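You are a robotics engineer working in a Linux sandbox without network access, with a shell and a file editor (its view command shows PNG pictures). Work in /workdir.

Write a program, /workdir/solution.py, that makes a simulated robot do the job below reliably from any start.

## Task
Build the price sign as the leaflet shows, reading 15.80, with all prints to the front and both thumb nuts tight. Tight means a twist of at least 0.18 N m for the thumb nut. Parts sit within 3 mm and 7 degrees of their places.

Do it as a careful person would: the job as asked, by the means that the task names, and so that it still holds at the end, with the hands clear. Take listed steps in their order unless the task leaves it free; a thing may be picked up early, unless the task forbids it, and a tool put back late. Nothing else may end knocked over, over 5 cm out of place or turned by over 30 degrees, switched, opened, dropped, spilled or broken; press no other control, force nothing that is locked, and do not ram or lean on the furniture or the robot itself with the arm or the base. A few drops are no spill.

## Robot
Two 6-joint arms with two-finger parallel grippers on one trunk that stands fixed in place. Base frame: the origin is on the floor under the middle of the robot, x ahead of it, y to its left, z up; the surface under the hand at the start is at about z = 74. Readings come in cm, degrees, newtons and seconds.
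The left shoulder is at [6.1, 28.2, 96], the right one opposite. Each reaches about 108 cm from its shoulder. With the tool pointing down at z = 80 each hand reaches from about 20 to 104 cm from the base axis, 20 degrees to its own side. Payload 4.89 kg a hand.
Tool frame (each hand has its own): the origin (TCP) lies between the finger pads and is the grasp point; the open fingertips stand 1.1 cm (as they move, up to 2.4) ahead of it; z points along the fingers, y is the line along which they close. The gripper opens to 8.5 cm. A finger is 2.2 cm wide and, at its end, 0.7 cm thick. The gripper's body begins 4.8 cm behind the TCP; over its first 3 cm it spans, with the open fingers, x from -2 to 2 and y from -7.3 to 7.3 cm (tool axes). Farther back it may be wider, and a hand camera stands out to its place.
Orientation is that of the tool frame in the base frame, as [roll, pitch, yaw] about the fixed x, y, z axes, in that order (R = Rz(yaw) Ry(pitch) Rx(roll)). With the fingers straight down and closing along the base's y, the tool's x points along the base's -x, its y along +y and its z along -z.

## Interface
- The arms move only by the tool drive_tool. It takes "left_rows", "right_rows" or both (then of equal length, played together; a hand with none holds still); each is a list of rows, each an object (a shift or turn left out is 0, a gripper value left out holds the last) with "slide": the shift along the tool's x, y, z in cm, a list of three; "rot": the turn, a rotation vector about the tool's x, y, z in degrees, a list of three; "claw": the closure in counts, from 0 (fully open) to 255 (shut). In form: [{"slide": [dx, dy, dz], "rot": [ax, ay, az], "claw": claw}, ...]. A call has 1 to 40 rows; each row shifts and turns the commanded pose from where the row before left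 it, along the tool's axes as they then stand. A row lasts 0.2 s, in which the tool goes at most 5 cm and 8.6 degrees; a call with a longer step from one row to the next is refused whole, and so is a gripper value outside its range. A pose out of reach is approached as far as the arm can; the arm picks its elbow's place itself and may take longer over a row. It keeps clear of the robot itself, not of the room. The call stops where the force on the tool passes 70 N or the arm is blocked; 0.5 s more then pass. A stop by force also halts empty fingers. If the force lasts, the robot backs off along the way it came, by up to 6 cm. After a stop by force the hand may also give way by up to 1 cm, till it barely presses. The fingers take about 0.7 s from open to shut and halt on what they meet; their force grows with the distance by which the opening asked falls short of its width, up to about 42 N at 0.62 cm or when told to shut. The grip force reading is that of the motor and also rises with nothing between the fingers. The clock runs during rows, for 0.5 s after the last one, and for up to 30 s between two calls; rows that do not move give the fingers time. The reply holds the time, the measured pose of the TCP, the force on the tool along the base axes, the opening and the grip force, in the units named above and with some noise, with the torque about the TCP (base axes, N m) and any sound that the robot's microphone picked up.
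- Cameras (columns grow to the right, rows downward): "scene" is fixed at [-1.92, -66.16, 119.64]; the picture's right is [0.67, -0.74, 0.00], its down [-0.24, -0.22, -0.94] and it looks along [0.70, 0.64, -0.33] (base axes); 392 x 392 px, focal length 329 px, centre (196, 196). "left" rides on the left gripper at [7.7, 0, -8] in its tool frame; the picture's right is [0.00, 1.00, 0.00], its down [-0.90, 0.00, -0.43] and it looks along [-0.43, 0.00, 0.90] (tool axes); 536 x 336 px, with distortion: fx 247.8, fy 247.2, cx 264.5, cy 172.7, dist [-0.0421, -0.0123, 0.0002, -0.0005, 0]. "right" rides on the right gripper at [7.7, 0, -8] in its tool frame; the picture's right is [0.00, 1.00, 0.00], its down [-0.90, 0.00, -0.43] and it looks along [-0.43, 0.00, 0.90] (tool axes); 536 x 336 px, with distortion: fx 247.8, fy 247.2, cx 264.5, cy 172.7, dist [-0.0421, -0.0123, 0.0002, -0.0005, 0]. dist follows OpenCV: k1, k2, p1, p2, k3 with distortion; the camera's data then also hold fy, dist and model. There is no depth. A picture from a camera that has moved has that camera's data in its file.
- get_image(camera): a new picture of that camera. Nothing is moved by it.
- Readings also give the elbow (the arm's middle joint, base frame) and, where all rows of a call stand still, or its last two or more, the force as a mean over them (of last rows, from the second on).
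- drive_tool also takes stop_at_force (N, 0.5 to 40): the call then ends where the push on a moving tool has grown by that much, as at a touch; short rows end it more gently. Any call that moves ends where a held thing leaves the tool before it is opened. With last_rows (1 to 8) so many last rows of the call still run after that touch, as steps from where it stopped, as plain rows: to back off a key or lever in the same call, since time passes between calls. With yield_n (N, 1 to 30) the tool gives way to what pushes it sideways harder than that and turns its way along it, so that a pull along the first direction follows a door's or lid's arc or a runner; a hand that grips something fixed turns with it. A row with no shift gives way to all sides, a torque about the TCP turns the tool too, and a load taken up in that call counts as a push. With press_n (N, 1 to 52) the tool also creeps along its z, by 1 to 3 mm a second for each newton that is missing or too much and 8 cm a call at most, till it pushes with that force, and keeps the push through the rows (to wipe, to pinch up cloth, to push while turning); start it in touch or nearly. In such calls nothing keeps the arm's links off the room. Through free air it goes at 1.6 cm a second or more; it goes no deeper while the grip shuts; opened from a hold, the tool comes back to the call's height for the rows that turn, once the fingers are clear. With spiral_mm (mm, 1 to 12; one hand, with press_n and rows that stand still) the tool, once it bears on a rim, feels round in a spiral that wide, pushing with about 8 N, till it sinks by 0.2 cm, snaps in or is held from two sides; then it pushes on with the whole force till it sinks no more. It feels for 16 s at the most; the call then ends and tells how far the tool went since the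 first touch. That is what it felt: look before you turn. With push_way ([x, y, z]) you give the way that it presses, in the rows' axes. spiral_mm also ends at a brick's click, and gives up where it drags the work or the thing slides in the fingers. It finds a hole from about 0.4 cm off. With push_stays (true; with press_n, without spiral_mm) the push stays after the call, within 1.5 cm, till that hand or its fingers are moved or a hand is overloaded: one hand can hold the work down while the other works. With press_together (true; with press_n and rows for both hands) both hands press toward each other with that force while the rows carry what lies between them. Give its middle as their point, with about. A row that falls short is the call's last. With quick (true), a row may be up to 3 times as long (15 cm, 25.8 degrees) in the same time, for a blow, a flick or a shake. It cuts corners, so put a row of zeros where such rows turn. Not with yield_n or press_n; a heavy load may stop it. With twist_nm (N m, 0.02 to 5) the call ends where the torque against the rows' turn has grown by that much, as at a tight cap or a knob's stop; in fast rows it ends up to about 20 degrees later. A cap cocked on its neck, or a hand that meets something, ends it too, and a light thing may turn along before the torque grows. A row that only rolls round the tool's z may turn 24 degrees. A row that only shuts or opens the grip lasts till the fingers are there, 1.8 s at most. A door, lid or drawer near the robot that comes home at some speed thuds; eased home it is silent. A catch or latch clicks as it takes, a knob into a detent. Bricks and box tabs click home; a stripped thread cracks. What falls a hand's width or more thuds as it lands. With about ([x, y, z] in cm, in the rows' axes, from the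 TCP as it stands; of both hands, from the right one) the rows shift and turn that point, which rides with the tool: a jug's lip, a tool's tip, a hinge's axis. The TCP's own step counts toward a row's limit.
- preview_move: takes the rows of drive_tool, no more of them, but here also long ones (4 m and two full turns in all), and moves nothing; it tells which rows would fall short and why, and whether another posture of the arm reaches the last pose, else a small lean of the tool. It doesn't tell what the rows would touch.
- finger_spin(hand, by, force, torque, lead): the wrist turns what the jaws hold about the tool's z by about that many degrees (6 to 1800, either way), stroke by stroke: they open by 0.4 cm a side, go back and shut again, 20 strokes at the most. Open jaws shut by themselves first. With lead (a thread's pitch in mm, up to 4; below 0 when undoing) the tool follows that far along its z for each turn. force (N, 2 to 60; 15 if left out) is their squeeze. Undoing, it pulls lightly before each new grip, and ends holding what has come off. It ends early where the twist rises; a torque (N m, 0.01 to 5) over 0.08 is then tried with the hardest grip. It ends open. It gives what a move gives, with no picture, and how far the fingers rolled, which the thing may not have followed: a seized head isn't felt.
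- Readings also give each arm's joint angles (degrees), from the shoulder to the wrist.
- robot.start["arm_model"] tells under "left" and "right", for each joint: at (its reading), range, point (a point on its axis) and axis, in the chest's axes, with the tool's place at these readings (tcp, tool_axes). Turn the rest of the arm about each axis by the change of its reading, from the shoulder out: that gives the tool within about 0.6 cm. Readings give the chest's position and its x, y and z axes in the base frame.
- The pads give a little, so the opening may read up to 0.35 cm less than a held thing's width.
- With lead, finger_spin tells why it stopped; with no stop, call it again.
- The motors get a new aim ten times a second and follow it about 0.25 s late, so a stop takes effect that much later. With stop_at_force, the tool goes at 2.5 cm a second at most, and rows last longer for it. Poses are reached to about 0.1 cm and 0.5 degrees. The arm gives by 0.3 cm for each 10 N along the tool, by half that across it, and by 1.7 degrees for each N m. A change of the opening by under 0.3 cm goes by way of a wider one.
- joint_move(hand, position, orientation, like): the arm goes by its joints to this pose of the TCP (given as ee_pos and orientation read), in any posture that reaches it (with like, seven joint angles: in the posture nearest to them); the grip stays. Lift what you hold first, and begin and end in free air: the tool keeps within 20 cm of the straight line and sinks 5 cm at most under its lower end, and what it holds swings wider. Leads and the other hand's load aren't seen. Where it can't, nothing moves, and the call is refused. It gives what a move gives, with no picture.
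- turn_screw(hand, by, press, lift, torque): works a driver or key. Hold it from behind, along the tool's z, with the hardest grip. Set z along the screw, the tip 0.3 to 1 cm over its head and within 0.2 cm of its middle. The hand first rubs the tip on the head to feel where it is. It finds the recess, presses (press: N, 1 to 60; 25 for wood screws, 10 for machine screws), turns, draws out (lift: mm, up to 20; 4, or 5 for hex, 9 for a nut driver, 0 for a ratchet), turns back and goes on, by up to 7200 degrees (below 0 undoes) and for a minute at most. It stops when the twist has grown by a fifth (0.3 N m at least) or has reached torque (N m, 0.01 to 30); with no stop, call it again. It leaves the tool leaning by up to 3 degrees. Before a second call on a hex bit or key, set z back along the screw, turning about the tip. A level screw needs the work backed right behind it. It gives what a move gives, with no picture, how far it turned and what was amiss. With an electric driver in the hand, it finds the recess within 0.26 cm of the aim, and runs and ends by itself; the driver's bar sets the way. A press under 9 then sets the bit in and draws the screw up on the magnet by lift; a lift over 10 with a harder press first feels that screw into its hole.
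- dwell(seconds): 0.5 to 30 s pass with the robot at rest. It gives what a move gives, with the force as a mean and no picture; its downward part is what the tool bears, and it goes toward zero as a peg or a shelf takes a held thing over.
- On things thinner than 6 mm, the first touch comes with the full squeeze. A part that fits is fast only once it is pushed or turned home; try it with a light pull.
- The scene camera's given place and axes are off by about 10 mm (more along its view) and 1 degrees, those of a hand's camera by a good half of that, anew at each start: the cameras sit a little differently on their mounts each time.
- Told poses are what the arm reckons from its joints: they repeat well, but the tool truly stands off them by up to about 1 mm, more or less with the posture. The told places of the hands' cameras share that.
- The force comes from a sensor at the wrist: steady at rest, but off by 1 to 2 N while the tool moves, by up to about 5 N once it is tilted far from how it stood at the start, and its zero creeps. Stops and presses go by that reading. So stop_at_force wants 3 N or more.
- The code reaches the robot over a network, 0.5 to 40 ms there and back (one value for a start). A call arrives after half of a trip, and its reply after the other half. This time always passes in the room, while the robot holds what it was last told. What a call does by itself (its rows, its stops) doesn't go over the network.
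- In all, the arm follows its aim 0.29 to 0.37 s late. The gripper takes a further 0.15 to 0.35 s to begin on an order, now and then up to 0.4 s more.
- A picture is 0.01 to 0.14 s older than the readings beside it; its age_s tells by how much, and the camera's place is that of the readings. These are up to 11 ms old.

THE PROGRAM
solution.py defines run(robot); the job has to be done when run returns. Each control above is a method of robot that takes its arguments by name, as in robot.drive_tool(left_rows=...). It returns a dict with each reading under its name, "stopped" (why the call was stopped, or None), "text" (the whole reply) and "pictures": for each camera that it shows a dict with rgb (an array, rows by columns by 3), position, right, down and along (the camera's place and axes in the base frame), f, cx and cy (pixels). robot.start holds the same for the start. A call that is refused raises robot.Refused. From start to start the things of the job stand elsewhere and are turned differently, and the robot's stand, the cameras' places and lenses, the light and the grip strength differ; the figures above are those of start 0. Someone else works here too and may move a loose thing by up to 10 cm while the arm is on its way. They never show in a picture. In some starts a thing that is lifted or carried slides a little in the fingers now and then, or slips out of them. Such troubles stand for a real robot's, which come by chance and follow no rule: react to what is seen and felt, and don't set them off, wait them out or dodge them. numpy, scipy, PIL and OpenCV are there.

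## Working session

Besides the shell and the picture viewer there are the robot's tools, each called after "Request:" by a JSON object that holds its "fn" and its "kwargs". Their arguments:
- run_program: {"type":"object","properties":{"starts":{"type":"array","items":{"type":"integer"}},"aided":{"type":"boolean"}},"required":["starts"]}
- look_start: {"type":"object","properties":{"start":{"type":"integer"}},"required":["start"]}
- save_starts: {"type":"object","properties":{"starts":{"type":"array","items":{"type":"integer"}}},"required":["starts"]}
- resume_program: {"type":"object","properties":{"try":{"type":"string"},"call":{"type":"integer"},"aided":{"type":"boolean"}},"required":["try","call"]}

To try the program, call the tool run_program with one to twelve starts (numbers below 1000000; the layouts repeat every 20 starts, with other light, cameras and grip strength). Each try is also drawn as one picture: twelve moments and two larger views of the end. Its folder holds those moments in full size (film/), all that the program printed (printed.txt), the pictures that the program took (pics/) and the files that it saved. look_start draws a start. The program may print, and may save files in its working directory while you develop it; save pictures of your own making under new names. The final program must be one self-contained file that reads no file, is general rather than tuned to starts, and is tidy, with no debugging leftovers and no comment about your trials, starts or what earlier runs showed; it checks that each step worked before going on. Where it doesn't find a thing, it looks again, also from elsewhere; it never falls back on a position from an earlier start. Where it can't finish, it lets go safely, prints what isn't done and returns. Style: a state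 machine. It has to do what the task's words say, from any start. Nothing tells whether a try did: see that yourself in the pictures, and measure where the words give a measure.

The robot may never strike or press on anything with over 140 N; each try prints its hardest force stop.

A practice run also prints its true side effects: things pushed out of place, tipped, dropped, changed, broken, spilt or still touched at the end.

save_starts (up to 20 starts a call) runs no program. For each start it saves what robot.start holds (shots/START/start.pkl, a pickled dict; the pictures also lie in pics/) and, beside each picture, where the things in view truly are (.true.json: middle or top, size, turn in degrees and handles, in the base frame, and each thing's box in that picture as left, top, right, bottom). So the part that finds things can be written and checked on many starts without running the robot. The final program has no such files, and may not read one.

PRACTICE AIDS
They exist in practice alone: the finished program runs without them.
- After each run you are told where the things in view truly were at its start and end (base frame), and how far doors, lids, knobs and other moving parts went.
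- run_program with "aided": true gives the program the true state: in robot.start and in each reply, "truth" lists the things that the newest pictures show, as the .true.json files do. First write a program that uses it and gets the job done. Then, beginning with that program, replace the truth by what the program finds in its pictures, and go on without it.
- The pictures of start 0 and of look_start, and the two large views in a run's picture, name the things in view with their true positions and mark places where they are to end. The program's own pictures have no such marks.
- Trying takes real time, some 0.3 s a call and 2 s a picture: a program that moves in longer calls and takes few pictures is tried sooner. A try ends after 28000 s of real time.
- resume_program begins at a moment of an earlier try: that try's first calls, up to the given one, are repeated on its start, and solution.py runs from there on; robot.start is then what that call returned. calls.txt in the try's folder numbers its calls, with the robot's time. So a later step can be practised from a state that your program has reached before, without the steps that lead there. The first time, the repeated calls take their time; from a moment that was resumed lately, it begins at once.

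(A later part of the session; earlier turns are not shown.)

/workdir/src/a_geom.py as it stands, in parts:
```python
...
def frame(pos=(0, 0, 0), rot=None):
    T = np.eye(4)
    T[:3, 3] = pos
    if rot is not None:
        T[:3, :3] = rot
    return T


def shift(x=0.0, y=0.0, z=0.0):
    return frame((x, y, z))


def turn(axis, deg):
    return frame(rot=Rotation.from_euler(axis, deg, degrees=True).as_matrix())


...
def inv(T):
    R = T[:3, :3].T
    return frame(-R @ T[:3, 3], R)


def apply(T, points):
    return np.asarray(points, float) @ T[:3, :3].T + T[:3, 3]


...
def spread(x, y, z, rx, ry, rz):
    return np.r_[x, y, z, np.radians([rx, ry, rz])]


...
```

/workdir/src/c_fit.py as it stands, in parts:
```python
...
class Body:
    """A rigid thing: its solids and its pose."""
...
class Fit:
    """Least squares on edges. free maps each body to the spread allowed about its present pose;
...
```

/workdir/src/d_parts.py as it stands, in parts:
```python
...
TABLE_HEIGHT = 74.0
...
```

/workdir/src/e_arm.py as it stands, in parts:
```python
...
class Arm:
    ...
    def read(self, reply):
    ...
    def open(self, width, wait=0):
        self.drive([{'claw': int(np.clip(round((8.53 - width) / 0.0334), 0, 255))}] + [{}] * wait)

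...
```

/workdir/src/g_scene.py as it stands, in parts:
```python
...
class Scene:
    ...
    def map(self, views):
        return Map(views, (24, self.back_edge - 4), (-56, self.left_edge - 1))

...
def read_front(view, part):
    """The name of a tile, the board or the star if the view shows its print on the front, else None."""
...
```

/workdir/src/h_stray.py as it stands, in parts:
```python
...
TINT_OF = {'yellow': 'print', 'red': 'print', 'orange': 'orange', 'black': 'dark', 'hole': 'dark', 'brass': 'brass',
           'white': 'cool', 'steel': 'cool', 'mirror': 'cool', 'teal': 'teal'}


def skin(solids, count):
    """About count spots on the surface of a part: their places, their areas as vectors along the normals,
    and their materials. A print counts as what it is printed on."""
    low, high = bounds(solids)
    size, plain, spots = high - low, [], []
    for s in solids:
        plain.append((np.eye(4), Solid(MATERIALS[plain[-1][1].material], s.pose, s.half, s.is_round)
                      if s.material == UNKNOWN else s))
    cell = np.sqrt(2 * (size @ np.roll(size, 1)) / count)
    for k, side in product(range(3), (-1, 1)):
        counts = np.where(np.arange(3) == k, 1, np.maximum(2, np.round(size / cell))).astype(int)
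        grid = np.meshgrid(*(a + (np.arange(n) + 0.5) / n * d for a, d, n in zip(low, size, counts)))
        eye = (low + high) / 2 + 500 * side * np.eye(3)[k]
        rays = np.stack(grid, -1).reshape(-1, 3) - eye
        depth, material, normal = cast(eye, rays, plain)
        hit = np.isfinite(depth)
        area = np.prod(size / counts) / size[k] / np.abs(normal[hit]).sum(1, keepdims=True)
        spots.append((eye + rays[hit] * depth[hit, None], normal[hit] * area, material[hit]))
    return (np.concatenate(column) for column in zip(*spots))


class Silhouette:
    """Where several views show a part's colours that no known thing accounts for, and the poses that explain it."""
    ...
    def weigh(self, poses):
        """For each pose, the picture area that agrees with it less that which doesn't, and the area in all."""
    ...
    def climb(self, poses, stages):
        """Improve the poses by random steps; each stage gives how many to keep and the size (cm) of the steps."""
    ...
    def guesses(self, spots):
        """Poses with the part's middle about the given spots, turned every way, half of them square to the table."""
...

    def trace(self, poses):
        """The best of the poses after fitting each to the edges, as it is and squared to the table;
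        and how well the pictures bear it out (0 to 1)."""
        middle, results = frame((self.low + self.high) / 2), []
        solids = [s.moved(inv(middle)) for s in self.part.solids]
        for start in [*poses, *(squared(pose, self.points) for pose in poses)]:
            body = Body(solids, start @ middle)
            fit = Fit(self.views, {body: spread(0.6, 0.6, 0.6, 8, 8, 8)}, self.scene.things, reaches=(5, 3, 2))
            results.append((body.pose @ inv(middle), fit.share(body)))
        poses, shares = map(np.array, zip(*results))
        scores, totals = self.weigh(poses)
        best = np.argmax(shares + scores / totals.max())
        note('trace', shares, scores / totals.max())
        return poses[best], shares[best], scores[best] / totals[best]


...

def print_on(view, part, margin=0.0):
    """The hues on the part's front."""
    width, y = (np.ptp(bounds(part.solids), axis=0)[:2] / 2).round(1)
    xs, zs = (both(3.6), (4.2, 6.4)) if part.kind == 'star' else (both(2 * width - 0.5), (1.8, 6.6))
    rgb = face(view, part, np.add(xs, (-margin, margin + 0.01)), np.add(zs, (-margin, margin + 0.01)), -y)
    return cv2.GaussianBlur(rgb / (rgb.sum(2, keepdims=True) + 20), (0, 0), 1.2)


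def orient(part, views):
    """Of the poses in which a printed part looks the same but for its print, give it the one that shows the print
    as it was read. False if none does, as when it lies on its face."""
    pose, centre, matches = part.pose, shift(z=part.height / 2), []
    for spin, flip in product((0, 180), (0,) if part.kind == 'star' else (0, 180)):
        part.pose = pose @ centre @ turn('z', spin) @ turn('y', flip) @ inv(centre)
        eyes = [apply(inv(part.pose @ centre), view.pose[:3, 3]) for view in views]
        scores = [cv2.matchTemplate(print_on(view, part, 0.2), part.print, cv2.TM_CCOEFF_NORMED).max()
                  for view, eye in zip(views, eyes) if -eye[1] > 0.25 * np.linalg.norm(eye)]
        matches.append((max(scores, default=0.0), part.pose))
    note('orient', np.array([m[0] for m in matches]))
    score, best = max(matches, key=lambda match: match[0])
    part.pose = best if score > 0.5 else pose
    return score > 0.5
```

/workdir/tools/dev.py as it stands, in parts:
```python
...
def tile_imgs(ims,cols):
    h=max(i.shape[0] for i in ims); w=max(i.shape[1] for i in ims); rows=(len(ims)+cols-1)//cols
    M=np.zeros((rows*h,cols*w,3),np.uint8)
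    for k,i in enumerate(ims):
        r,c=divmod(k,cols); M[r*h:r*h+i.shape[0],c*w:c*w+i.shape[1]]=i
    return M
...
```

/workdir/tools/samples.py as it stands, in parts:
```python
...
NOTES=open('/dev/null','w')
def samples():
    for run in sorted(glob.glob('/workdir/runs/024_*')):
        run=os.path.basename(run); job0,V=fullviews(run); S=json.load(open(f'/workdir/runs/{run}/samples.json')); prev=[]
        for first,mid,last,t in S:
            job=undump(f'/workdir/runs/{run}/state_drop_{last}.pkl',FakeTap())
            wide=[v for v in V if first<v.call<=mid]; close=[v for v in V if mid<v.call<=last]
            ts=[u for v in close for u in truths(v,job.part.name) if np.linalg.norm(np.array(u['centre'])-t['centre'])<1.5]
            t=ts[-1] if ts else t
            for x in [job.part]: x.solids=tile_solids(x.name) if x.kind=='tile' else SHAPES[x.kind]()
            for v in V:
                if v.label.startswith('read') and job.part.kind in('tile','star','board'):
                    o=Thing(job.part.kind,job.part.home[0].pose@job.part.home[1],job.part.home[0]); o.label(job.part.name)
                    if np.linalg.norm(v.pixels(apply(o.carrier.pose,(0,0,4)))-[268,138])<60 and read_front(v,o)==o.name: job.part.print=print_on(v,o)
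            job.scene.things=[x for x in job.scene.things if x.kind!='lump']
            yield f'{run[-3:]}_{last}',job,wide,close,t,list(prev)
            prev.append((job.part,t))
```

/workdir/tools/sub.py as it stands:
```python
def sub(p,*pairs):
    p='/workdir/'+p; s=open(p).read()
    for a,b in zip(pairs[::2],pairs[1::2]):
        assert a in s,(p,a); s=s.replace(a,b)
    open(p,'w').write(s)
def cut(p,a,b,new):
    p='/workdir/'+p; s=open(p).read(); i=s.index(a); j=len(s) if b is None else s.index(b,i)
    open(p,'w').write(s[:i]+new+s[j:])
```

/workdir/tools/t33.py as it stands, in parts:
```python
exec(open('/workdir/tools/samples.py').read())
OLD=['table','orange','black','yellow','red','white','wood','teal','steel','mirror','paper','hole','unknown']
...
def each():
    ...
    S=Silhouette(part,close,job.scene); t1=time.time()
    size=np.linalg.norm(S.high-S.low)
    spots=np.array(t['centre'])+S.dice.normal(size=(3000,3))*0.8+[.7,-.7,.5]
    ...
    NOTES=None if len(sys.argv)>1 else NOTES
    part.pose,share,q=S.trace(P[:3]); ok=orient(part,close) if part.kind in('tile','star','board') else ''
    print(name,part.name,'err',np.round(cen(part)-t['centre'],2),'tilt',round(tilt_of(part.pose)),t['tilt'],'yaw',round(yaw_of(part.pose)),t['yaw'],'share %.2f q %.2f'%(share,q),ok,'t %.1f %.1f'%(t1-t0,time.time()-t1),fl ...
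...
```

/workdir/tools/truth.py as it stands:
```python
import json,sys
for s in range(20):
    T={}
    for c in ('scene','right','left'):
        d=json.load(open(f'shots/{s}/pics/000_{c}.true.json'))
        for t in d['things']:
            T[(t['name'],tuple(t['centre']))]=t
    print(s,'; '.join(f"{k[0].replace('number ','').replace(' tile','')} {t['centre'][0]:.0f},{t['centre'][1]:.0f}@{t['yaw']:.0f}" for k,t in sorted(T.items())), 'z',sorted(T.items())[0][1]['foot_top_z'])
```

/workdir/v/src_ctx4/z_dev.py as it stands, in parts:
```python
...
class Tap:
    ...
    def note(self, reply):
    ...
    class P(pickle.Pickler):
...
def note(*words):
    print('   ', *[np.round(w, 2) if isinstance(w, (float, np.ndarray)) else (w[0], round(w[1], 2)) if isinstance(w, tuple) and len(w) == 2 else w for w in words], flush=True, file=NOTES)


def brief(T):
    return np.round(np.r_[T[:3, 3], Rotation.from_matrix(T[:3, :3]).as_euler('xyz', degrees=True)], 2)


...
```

View /workdir/pics/a.png

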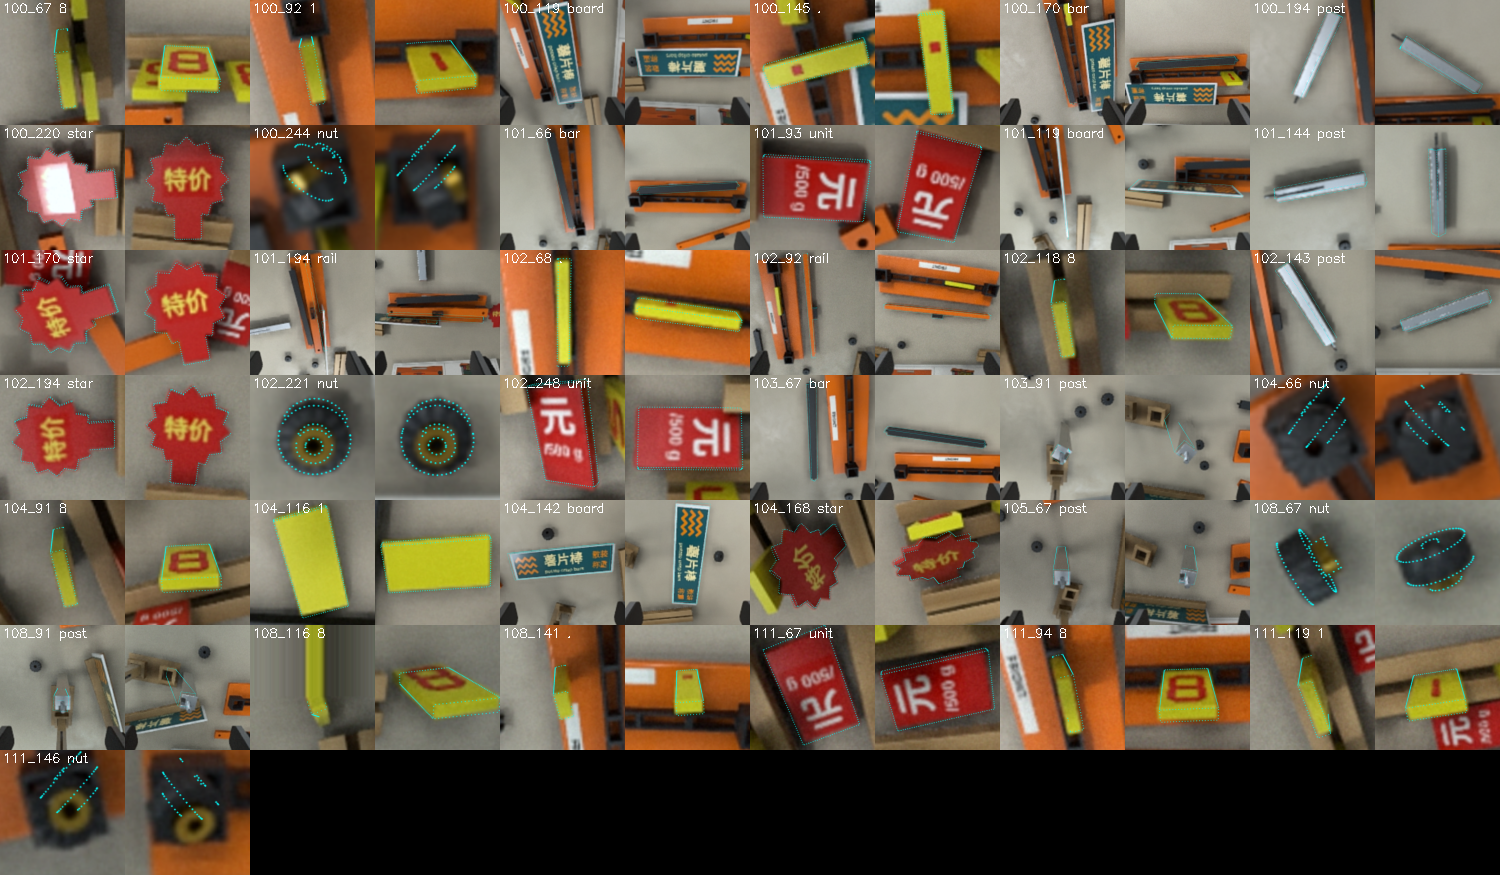

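```bash
cd /workdir; python - <<'EOF'
exec(open('/workdir/tools/sub.py').read())
cut('src/h_stray.py','    def trace(self','def print_on','''    def best_fit(self, starts):
        """Fit the part to the edges from each pose; gives the best result and its share of confirmed edges."""
        middle, results = frame((self.low + self.high) / 2), []
        solids = [s.moved(inv(middle)) for s in self.part.solids]
        for start in starts:
            body = Body(solids, start @ middle)
            fit = Fit(self.views, {body: spread(0.6, 0.6, 0.6, 8, 8, 8)}, self.scene.things, reaches=(5, 3, 2))
            results.append((body.pose @ inv(middle), fit.share(body)))
        poses, shares = map(np.array, zip(*results))
        scores, totals = self.weigh(poses)
        note('trace', shares, scores / totals.max())
        return results[np.argmax(shares + scores / totals.max())]

    def trace(self, spot):
        """The pose of the part, which lies about the spot, and its share of confirmed edges."""
        poses = self.climb(self.guesses(spot + self.dice.normal(size=(4000, 3))), FINE_CLIMB)[:4]
        pose, _ = self.best_fit([*poses, *(squared(pose, self.points) for pose in poses)])
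        body = self.part.solids[0].pose
        flips = [pose @ body @ turn(axis, 180) @ inv(body) for axis in 'xy']
        pose, share = self.best_fit([pose, squared(pose, self.points), *flips])
        rest = squared(pose, self.points)
        on_table = abs(apply(rest, self.points)[:, 2].min() - TABLE_HEIGHT) < 0.01
        moved = np.linalg.norm(apply(rest, self.points) - apply(pose, self.points), axis=1).max()
        return rest if on_table and moved < 0.3 else pose, share


def squared(pose, points):
    """The pose turned about its top till one of its axes is vertical, and set on the table if that is near."""
    k = np.abs(pose[2, :3]).argmax()
    axis, world = pose[:3, k] * np.sign(pose[2, k]), apply(pose, points)
    top = frame(world[world @ axis > np.quantile(world @ axis, 0.8) - 0.01].mean(0))
    pose = top @ frame(rot=Rotation.align_vectors([(0, 0, 1)], [axis])[0].as_matrix()) @ inv(top) @ pose
    height = apply(pose, points)[:, 2].min() - TABLE_HEIGHT
    return shift(z=-height * (height < 1.0)) @ pose


''')
sub('src/h_stray.py',"""'teal': 'teal'}
""","""'teal': 'teal'}
ROUGH_CLIMB = ((120, 2.0), (60, 1.0), (30, 0.5))
FINE_CLIMB = ((100, 1.2), (50, 0.6), (20, 0.3), (8, 0.15))
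""")
sub('tools/samples.py',"<60 and read_front(v,o)==o.name:","<60:")
cut('tools/t33.py',"    size=np.linalg","    NOTES=","")
sub('tools/t33.py',"S.trace(P[:3]);","S.trace(np.array(t['centre'])+[.7,-.7,.5]); s,tot=S.weigh(part.pose[None]); q=s[0]/tot[0];","part.pose,share,q=","part.pose,share=")
EOF
python tools/t33.py
```

```text
100_67 8 err [ 0.17  0.08 -0.01] tilt 2 0 yaw -93 -92.0 share 0.64 q 0.66 True t 0.2 1.2
100_92 1 err [ 0.08 -0.05  0.02] tilt 11 11 yaw -88 -88.0 share 0.75 q 0.96 True t 0.2 1.1
100_119 board err [-0.02  0.01  0.27] tilt 90 90 yaw -88 -89.0 share 0.95 q 0.42 True t 0.2 1.6
100_145 . err [ 0.11 -0.08 -0.04] tilt 86 86 yaw -84 -84.0 share 0.78 q 0.82 True t 0.2 1.0
100_170 bar err [ 0.01 -0.05  0.05] tilt 1 0 yaw 94 94.0 share 0.95 q 0.75  t 0.2 1.2
100_194 post err [-0.13 -0.1   0.  ] tilt 90 90 yaw -7 -32.0 share 0.79 q 0.90  t 0.2 1.1
100_220 star err [ 0.07 -0.05  0.08] tilt 106 106 yaw 90 -89.0 share 0.94 q 0.35 True t 0.2 1.1
100_244 nut err [ 0.14 -0.73 -3.72] tilt 100 79 yaw -136 -156.0 share 0.00 q -0.10  t 0.2 0.8
101_66 bar err [ 0.07 -0.   -0.09] tilt 1 0 yaw 92 92.0 share 0.92 q 0.76  t 0.2 1.0
101_93 unit err [-0.02 -0.06  0.  ] tilt 90 90 yaw -105 -105.0 share 0.86 q 0.60 True t 0.2 0.9
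101_119 board err [ 0.01  0.1  -0.1 ] tilt 1 0 yaw -94 -95.0 share 0.84 q -0.06 True t 0.2 1.3
101_144 post err [-0.05 -0.    0.  ] tilt 90 90 yaw -87 -84.0 share 0.73 q 0.93  t 0.2 1.1
101_170 star err [-0.05 -0.03  0.03] tilt 103 104 yaw 103 -77.0 share 0.93 q 0.66 True t 0.2 1.0
101_194 rail err [-0.03 -0.   -0.02] tilt 3 0 yaw 89 88.0 share 0.94 q 0.19  t 0.2 0.9
102_68 . err [-0.01  0.05 -0.  ] tilt 90 90 yaw 1 -8.0 share 0.93 q 0.98 True t 0.2 0.9
102_92 rail err [ 0.06  0.03 -0.01] tilt 90 90 yaw 85 -96.0 share 0.94 q 0.77  t 0.2 0.9
102_118 8 err [-0.01 -0.01  0.03] tilt 1 0 yaw -90 -90.0 share 0.80 q 0.39 True t 0.2 1.1
102_143 post err [-0.84  2.21  0.  ] tilt 90 90 yaw -159 21.0 share 0.85 q 0.92  t 0.2 1.1
102_194 star err [ 0.02 -0.03 -0.01] tilt 90 90 yaw 86 -95.0 share 0.99 q 0.74 True t 0.2 1.1
102_221 nut err [ 0.02 -0.07  0.  ] tilt 180 180 yaw 85 -65.0 share 0.95 q 0.34  t 0.2 1.0
102_248 unit err [ 0.08 -0.   -0.03] tilt 89 90 yaw 0 0.0 share 0.93 q 0.59 True t 0.2 1.2
103_67 bar err [-0.06 -0.06 -0.06] tilt 0 180 yaw 82 82.0 share 0.99 q 0.95  t 0.2 1.2
103_91 post err [-0.07 -0.07  0.  ] tilt 0 0 yaw -38 -39.0 share 0.70 q 0.84  t 0.2 1.2
104_66 nut err [ 0.56 -0.45 -3.4 ] tilt 99 5 yaw 45 88.0 share 0.33 q -0.10  t 0.2 0.9
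104_91 8 err [ 0.08  0.08 -0.02] tilt 0 0 yaw -87 -86.0 share 0.96 q 0.62 True t 0.2 1.1
104_116 1 err [ 0.05 -0.    0.  ] tilt 90 90 yaw -176 4.0 share 0.97 q 0.99 True t 0.2 1.1
104_142 board err [0.05 0.22 0.01] tilt 90 90 yaw -5 -5.0 share 0.63 q 0.51 True t 0.2 1.5
104_168 star err [ 0.09  0.04 -0.12] tilt 44 44 yaw 111 -69.0 share 0.92 q 0.63 True t 0.2 1.2
105_67 post err [-0.01 -0.03  0.  ] tilt 0 0 yaw -101 -102.0 share 0.69 q 0.78  t 0.2 1.2
108_67 nut err [ 0.04 -0.01  0.07] tilt 90 90 yaw 44 -68.0 share 0.90 q 0.43  t 0.2 1.0
108_91 post err [-0.19  0.03 -0.02] tilt 1 0 yaw 80 -100.0 share 0.62 q 0.71  t 0.2 1.2
108_116 8 err [-0.03  0.02 -0.02] tilt 180 180 yaw 100 100.0 share 0.98 q -0.10 True t 0.2 1.0
108_141 . err [ 0.09  0.1  -0.07] tilt 1 0 yaw -85 -86.0 share 0.67 q 0.84 True t 0.2 0.9
111_67 unit err [ 0.11 -0.03  0.02] tilt 90 90 yaw -168 -169.0 share 0.84 q 0.51 True t 0.2 1.1
111_94 8 err [ 0.05 -0.04  0.18] tilt 5 5 yaw -88 -88.0 share 0.71 q 0.89 True t 0.2 1.1
111_119 1 err [0.21 0.01 0.1 ] tilt 2 0 yaw -80 -80.0 share 0.71 q 0.73 True t 0.2 1.1
111_146 nut err [ 0.08  0.18 -3.9 ] tilt 81 152 yaw 131 19.0 share 0.00 q -0.10  t 0.2 0.9
```

```bash
cd /workdir; python - <<'EOF'
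exec(open('/workdir/tools/sub.py').read())
sub('src/h_stray.py','''        hit = np.isfinite(depth)
''','''        hit = np.isfinite(depth)
        normal[normal[:, k] * side < 0.1] = side * np.eye(3)[k]
''')
sub('src/h_stray.py','''        scores = [cv2.matchTemplate(print_on(view, part, 0.2), part.print, cv2.TM_CCOEFF_NORMED).max()
                  for view, eye in zip(views, eyes) if -eye[1] > 0.25 * np.linalg.norm(eye)]
''','''        seen = [print_on(view, part, 0.2) for view, eye in zip(views, eyes) if -eye[1] > 0.25 * np.linalg.norm(eye)]
        scores = [cv2.matchTemplate(hues, part.print, cv2.TM_CCOEFF_NORMED).max() for hues in seen
                  if hues[3:-3, 3:-3].std((0, 1)).sum() > 0.35 * part.print.std((0, 1)).sum()]
''')
EOF
cat > tools/t34.py <<'EOF'
__name__='x'; exec(open('/workdir/tools/t33.py').read())
NOTES=None
ims=[]
for name,job,wide,close,t in each():
    part=job.part
    S=Silhouette(part,close,job.scene); print(name,part.name)
    NOTES=None if part.kind=='post' else open('/dev/null','w')
    part.pose,share=S.trace(np.array(t['centre']))
    NOTES=None
    if part.kind in('tile','star','board'): orient(part,close)
    if name in sys.argv[1:]:
        for v,(L,D) in zip(close,S.pictures):
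            a=np.clip(v.rgb,0,255).astype(np.uint8)[...,::-1]; b=np.dstack([((L[min(k,len(L)-1),1:-1,1:-1]+1)*127).astype(np.uint8) for k in (0,1,1)])
            ims.append(np.vstack([a,b]))
cv2.imwrite('/workdir/pics/a.png',tile_imgs(ims,3))
EOF
python tools/t34.py 108_116 101_119 | grep -B1 -E "orient|trace" | grep -v '^--' | paste - - | cut -c1-200
```

```text
100_67 8	    orient [0.84 0.44 0.   0.  ]
100_92 1	    orient [0.   0.   0.75 0.97]
100_119 board	    orient [0.   0.   0.95 0.38]
100_145 .	    orient [-0.11  0.93  0.    0.  ]
100_194 post	    trace [0.65 0.67 0.61 0.66 0.78 0.78 0.79 0.78] [0.85 0.85 0.88 0.85 0.94 0.94 0.96 0.95]
    trace [0.78 0.78 0.83 0.8 ] [0.97 0.97 0.89 0.89]	100_220 star
    orient [0.   0.95]	101_93 unit
    orient [0.16 0.94 0.   0.  ]	101_119 board
    orient [0.   0.   0.1  0.65]	101_144 post
    trace [0.27 0.54 0.56 0.23 0.57 0.56 0.7  0.58] [0.85 0.76 0.75 0.86 0.46 0.47 0.56 0.45]	    trace [0.57 0.79 0.58 0.59] [0.76 0.71 0.72 0.72]
101_170 star	    orient [0.98 0.  ]
102_68 .	    orient [ 0.    0.   -0.07  0.68]
102_118 8	    orient [0.88 0.24 0.   0.  ]
102_143 post	    trace [0.59 0.61 0.62 0.6  0.83 0.82 0.82 0.83] [0.61 0.57 0.59 0.62 0.68 0.67 0.68 0.68]
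    trace [0.82 0.82 0.83 0.85] [0.94 0.94 0.85 0.85]	102_194 star
    orient [0.   0.96]	102_248 unit
    orient [0.22 0.94 0.   0.  ]	103_91 post
    trace [0.56 0.7  0.57 0.69 0.7  0.7  0.7  0.7 ] [0.82 0.87 0.8  0.87 0.87 0.87 0.87 0.87]	    trace [0.7  0.7  0.64 0.64] [0.87 0.87 0.19 0.16]
104_91 8	    orient [0.88 0.25 0.   0.  ]
104_116 1	    orient [0. 0. 0. 0.]
104_142 board	    orient [0.97 0.37 0.   0.  ]
104_168 star	    orient [0.91 0.  ]
105_67 post	    trace [0.7  0.69 0.5  0.71 0.69 0.69 0.68 0.68] [0.76 0.76 0.74 0.76 0.76 0.76 0.76 0.76]
    trace [0.69 0.69 0.66 0.65] [0.76 0.76 0.12 0.09]	108_91 post
    trace [0.37 0.44 0.55 0.48 0.64 0.63 0.56 0.64] [0.72 0.76 0.77 0.69 0.75 0.76 0.76 0.76]	    trace [0.62 0.54 0.62 0.62] [0.79 0.81 0.18 0.16]
108_116 8	    orient [0.82 0.38 0.   0.  ]
108_141 .	    orient [ 0.    0.    0.82 -0.28]
111_67 unit	    orient [0.   0.   0.93 0.2 ]
111_94 8	    orient [0.92 0.23 0.   0.  ]
111_119 1	    orient [0.95 0.73 0.   0.  ]
```

View /workdir/pics/a.png

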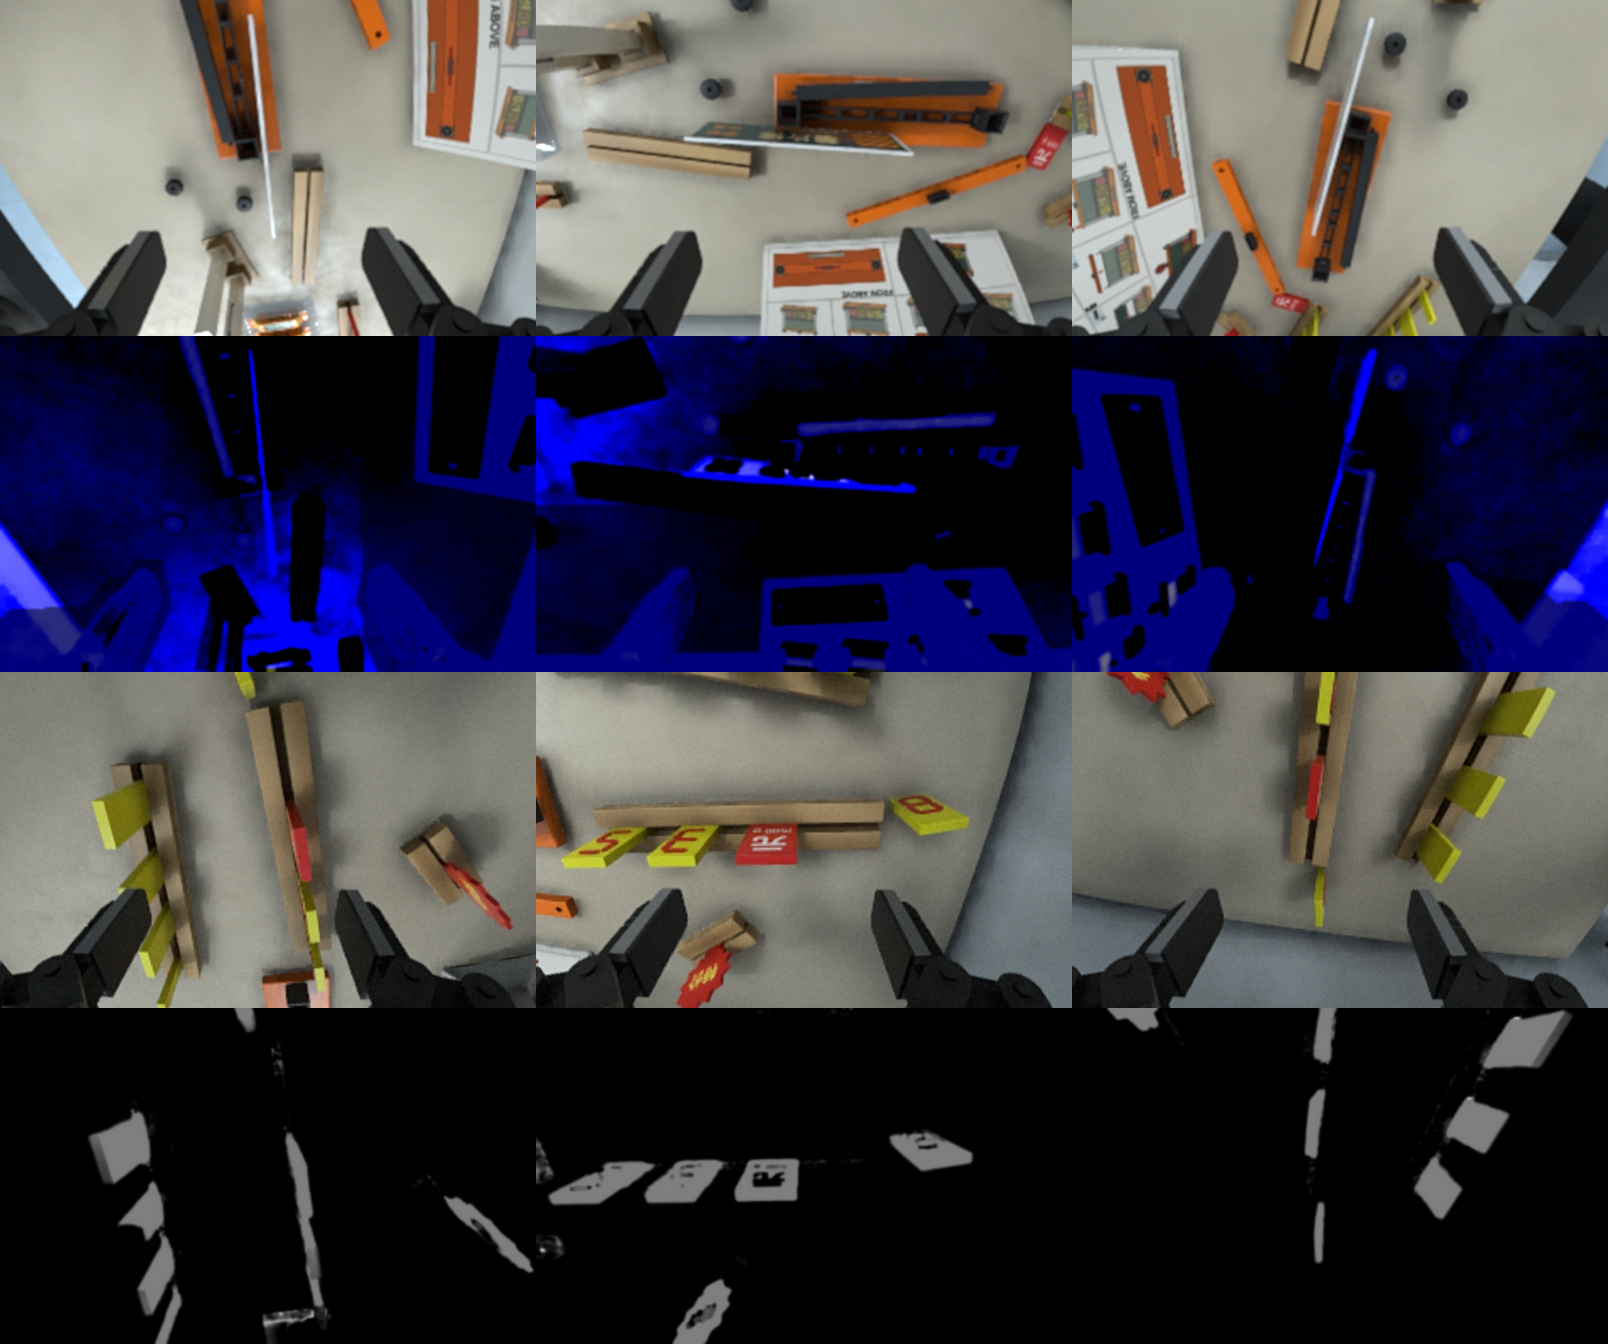

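```bash
cd /workdir; grep edge runs/02[34]*/notes.txt | cut -c1-110; python tools/truth.py 2>/dev/null | head -5; cat > tools/t35.py <<'EOF'
__name__='x'; exec(open('/workdir/tools/t33.py').read())
for name,job,wide,close,t in each():
    if name=='108_116':
        print(job.scene.left_edge,[(x.name,brief(x.pose)[:3]) for x in job.scene.things]); break
EOF
python tools/t35.py
```

```text
runs/023_start54/notes.txt:    edge 57.8 base 0.47 leafl 0.31 post  0.33
runs/023_start55/notes.txt:    edge 67.8 base 0.67 leafl 0.31 post  0.48
runs/023_start56/notes.txt:    edge 61.0 base 0.49 leafl 0.26 post  0.58
runs/023_start57/notes.txt:    edge 57.8 base 0.64 leafl 0.34 post  0.38
runs/023_start60/notes.txt:    edge 57.8 base 0.78 leafl 0.34 post  0.53
runs/023_start61/notes.txt:    edge 57.8 base 0.61 leafl 0.31 post  0.61
runs/023_start62/notes.txt:    edge 56.2 base 0.42 leafl 0.28 post  0.58
runs/023_start63/notes.txt:    edge 58.6 base 0.62 leafl 0.35 post  0.63
runs/023_start64/notes.txt:    edge 62.6 base 0.50 leafl 0.28 post  0.43
runs/023_start65/notes.txt:    edge 57.0 base 0.59 leafl 0.39 post  0.57
runs/023_start66/notes.txt:    edge 61.4 base 0.76 leafl 0.31 post  0.52
runs/023_start67/notes.txt:    edge 67.8 base 0.50 leafl 0.39 post  0.64
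runs/024_start100/notes.txt:    edge 56.6 base 0.68 leafl 0.37 post  0.50
runs/024_start101/notes.txt:    edge 56.2 base 0.38 leafl 0.33 post  0.47
runs/024_start102/notes.txt:    edge 57.8 base 0.89 leafl 0.33 post  0.58
runs/024_start103/notes.txt:    edge 58.6 base 0.44 leafl 0.32 post  0.60
runs/024_start104/notes.txt:    edge 62.2 base 0.52 leafl 0.18 post  0.49
runs/024_start105/notes.txt:    edge 58.2 base 0.38 leafl 0.28 post  0.54
runs/024_start108/notes.txt:    edge 56.6 base 0.57 leafl 0.33 post  0.41
runs/024_start111/notes.txt:    edge 57.0 base 0.45 leafl 0.35 post  0.32
0 decimal point 58,20@-75; grooved post 64,-42@77; grooved post 65,-35@-103; middle bar 54,-4@111; name board 84,-31@-87; eight 74,39@-91; five 74,19@-91; one 56,26@-75; six 52,39@-75; zero 54,33@-75; offer star 86,24@-97; sign base 71,-2@-88; thumb nut 55,-21@-142; thumb nut 77,-21@-175; top rail 80,6@-88; unit 74,32@-91 z [74.8, 81.8]
1 decimal point 44,15@-106; grooved post 55,-35@-79; grooved post 56,-42@101; middle bar 50,-4@104; name board 70,-34@-99; eight 70,44@-106; five 64,25@-106; one 46,21@-106; six 49,34@-106; zero 48,27@-106; offer star 80,32@-60; sign base 64,-4@-92; thumb nut 51,-22@-37; thumb nut 61,-27@-116; top rail 77,6@111; unit 68,38@-106 z [74.8, 81.8]
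2 decimal point 57,26@-90; grooved post 56,-38@82; grooved post 57,-32@-98; middle bar 47,-15@-101; name board 81,-29@-100; eight 65,42@-90; five 65,22@-90; one 57,33@-90; six 57,46@-90; zero 57,39@-90; offer star 83,18@-95; sign base 59,-0@-97; thumb nut 62,-22@124; thumb nut 79,-12@10; top rail 71,0@-94; unit 65,36@-90 z [74.8, 81.8]
3 decimal point 45,22@-91; grooved post 50,-41@78; grooved post 52,-34@-102; middle bar 42,-16@43; name board 76,-34@-101; eight 62,44@-85; five 63,24@-85; one 45,29@-91; three 63,31@-85; zero 45,35@-91; offer star 87,25@-105; sign base 60,0@-91; thumb nut 59,-25@-100; thumb nut 65,-23@-45; top rail 76,2@70; unit 62,38@-85 z [74.8, 81.8]
4 decimal point 68,26@-71; grooved post 67,-40@63; grooved post 71,-34@-117; middle bar 62,12@167; name board 90,-30@-83; eight 75,43@-75; five 80,24@-75; one 65,32@-71; six 61,44@-71; zero 63,38@-71; offer star 88,27@-76; sign base 46,-10@110; thumb nut 70,-8@-25; thumb nut 71,-14@-53; top rail 79,2@-167; unit 77,36@-75 z [74.8, 81.8]
56.59999999999989 [('base', array([65.43, -0.05, 73.99])), ('leaflet', array([84.64, -9.51, 74.  ])), ('tile rack', array([54.  , 31.42, 74.  ])), ('6', array([55.53, 41.2 , 74.8 ])), ('0', array([54.51, 34.68, 74.8 ])), ('1', array([53.49, 28.16, 74.8 ])), ('.', array([52.46, 21.64, 74.8 ])), ('tile rack', array([68.25, 33.51, 73.96])), ('unit', array([68.15, 36.81, 74.76])), ('3', array([68.36, 30.21, 74.76])), ('5', array([68.56, 23.61, 74.76])), ('star rack', array([82.94, 29.39, 74.  ])), ('star', array([82.94, 29.39, 74.8 ])), ('board rack', array([ 69.65, -33.61,  74.  ])), ('board', array([ 69.65, -33.61,  74.8 ])), ('post rack', array([ 57.67, -33.45,  74.02])), ('post', array([ 56.98, -36.88,  74.82])), ('rail', array([77.72, -2.24, 74.  ])), ('bar', array([44.89,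 -1.28, 74.  ])), ('nut', array([ 53.72, -21.63,  74.  ])), ('nut', array([ 65.19, -13.39,  97.76])), ('post', array([ 60.13, -20.01,  82.82]))]
```

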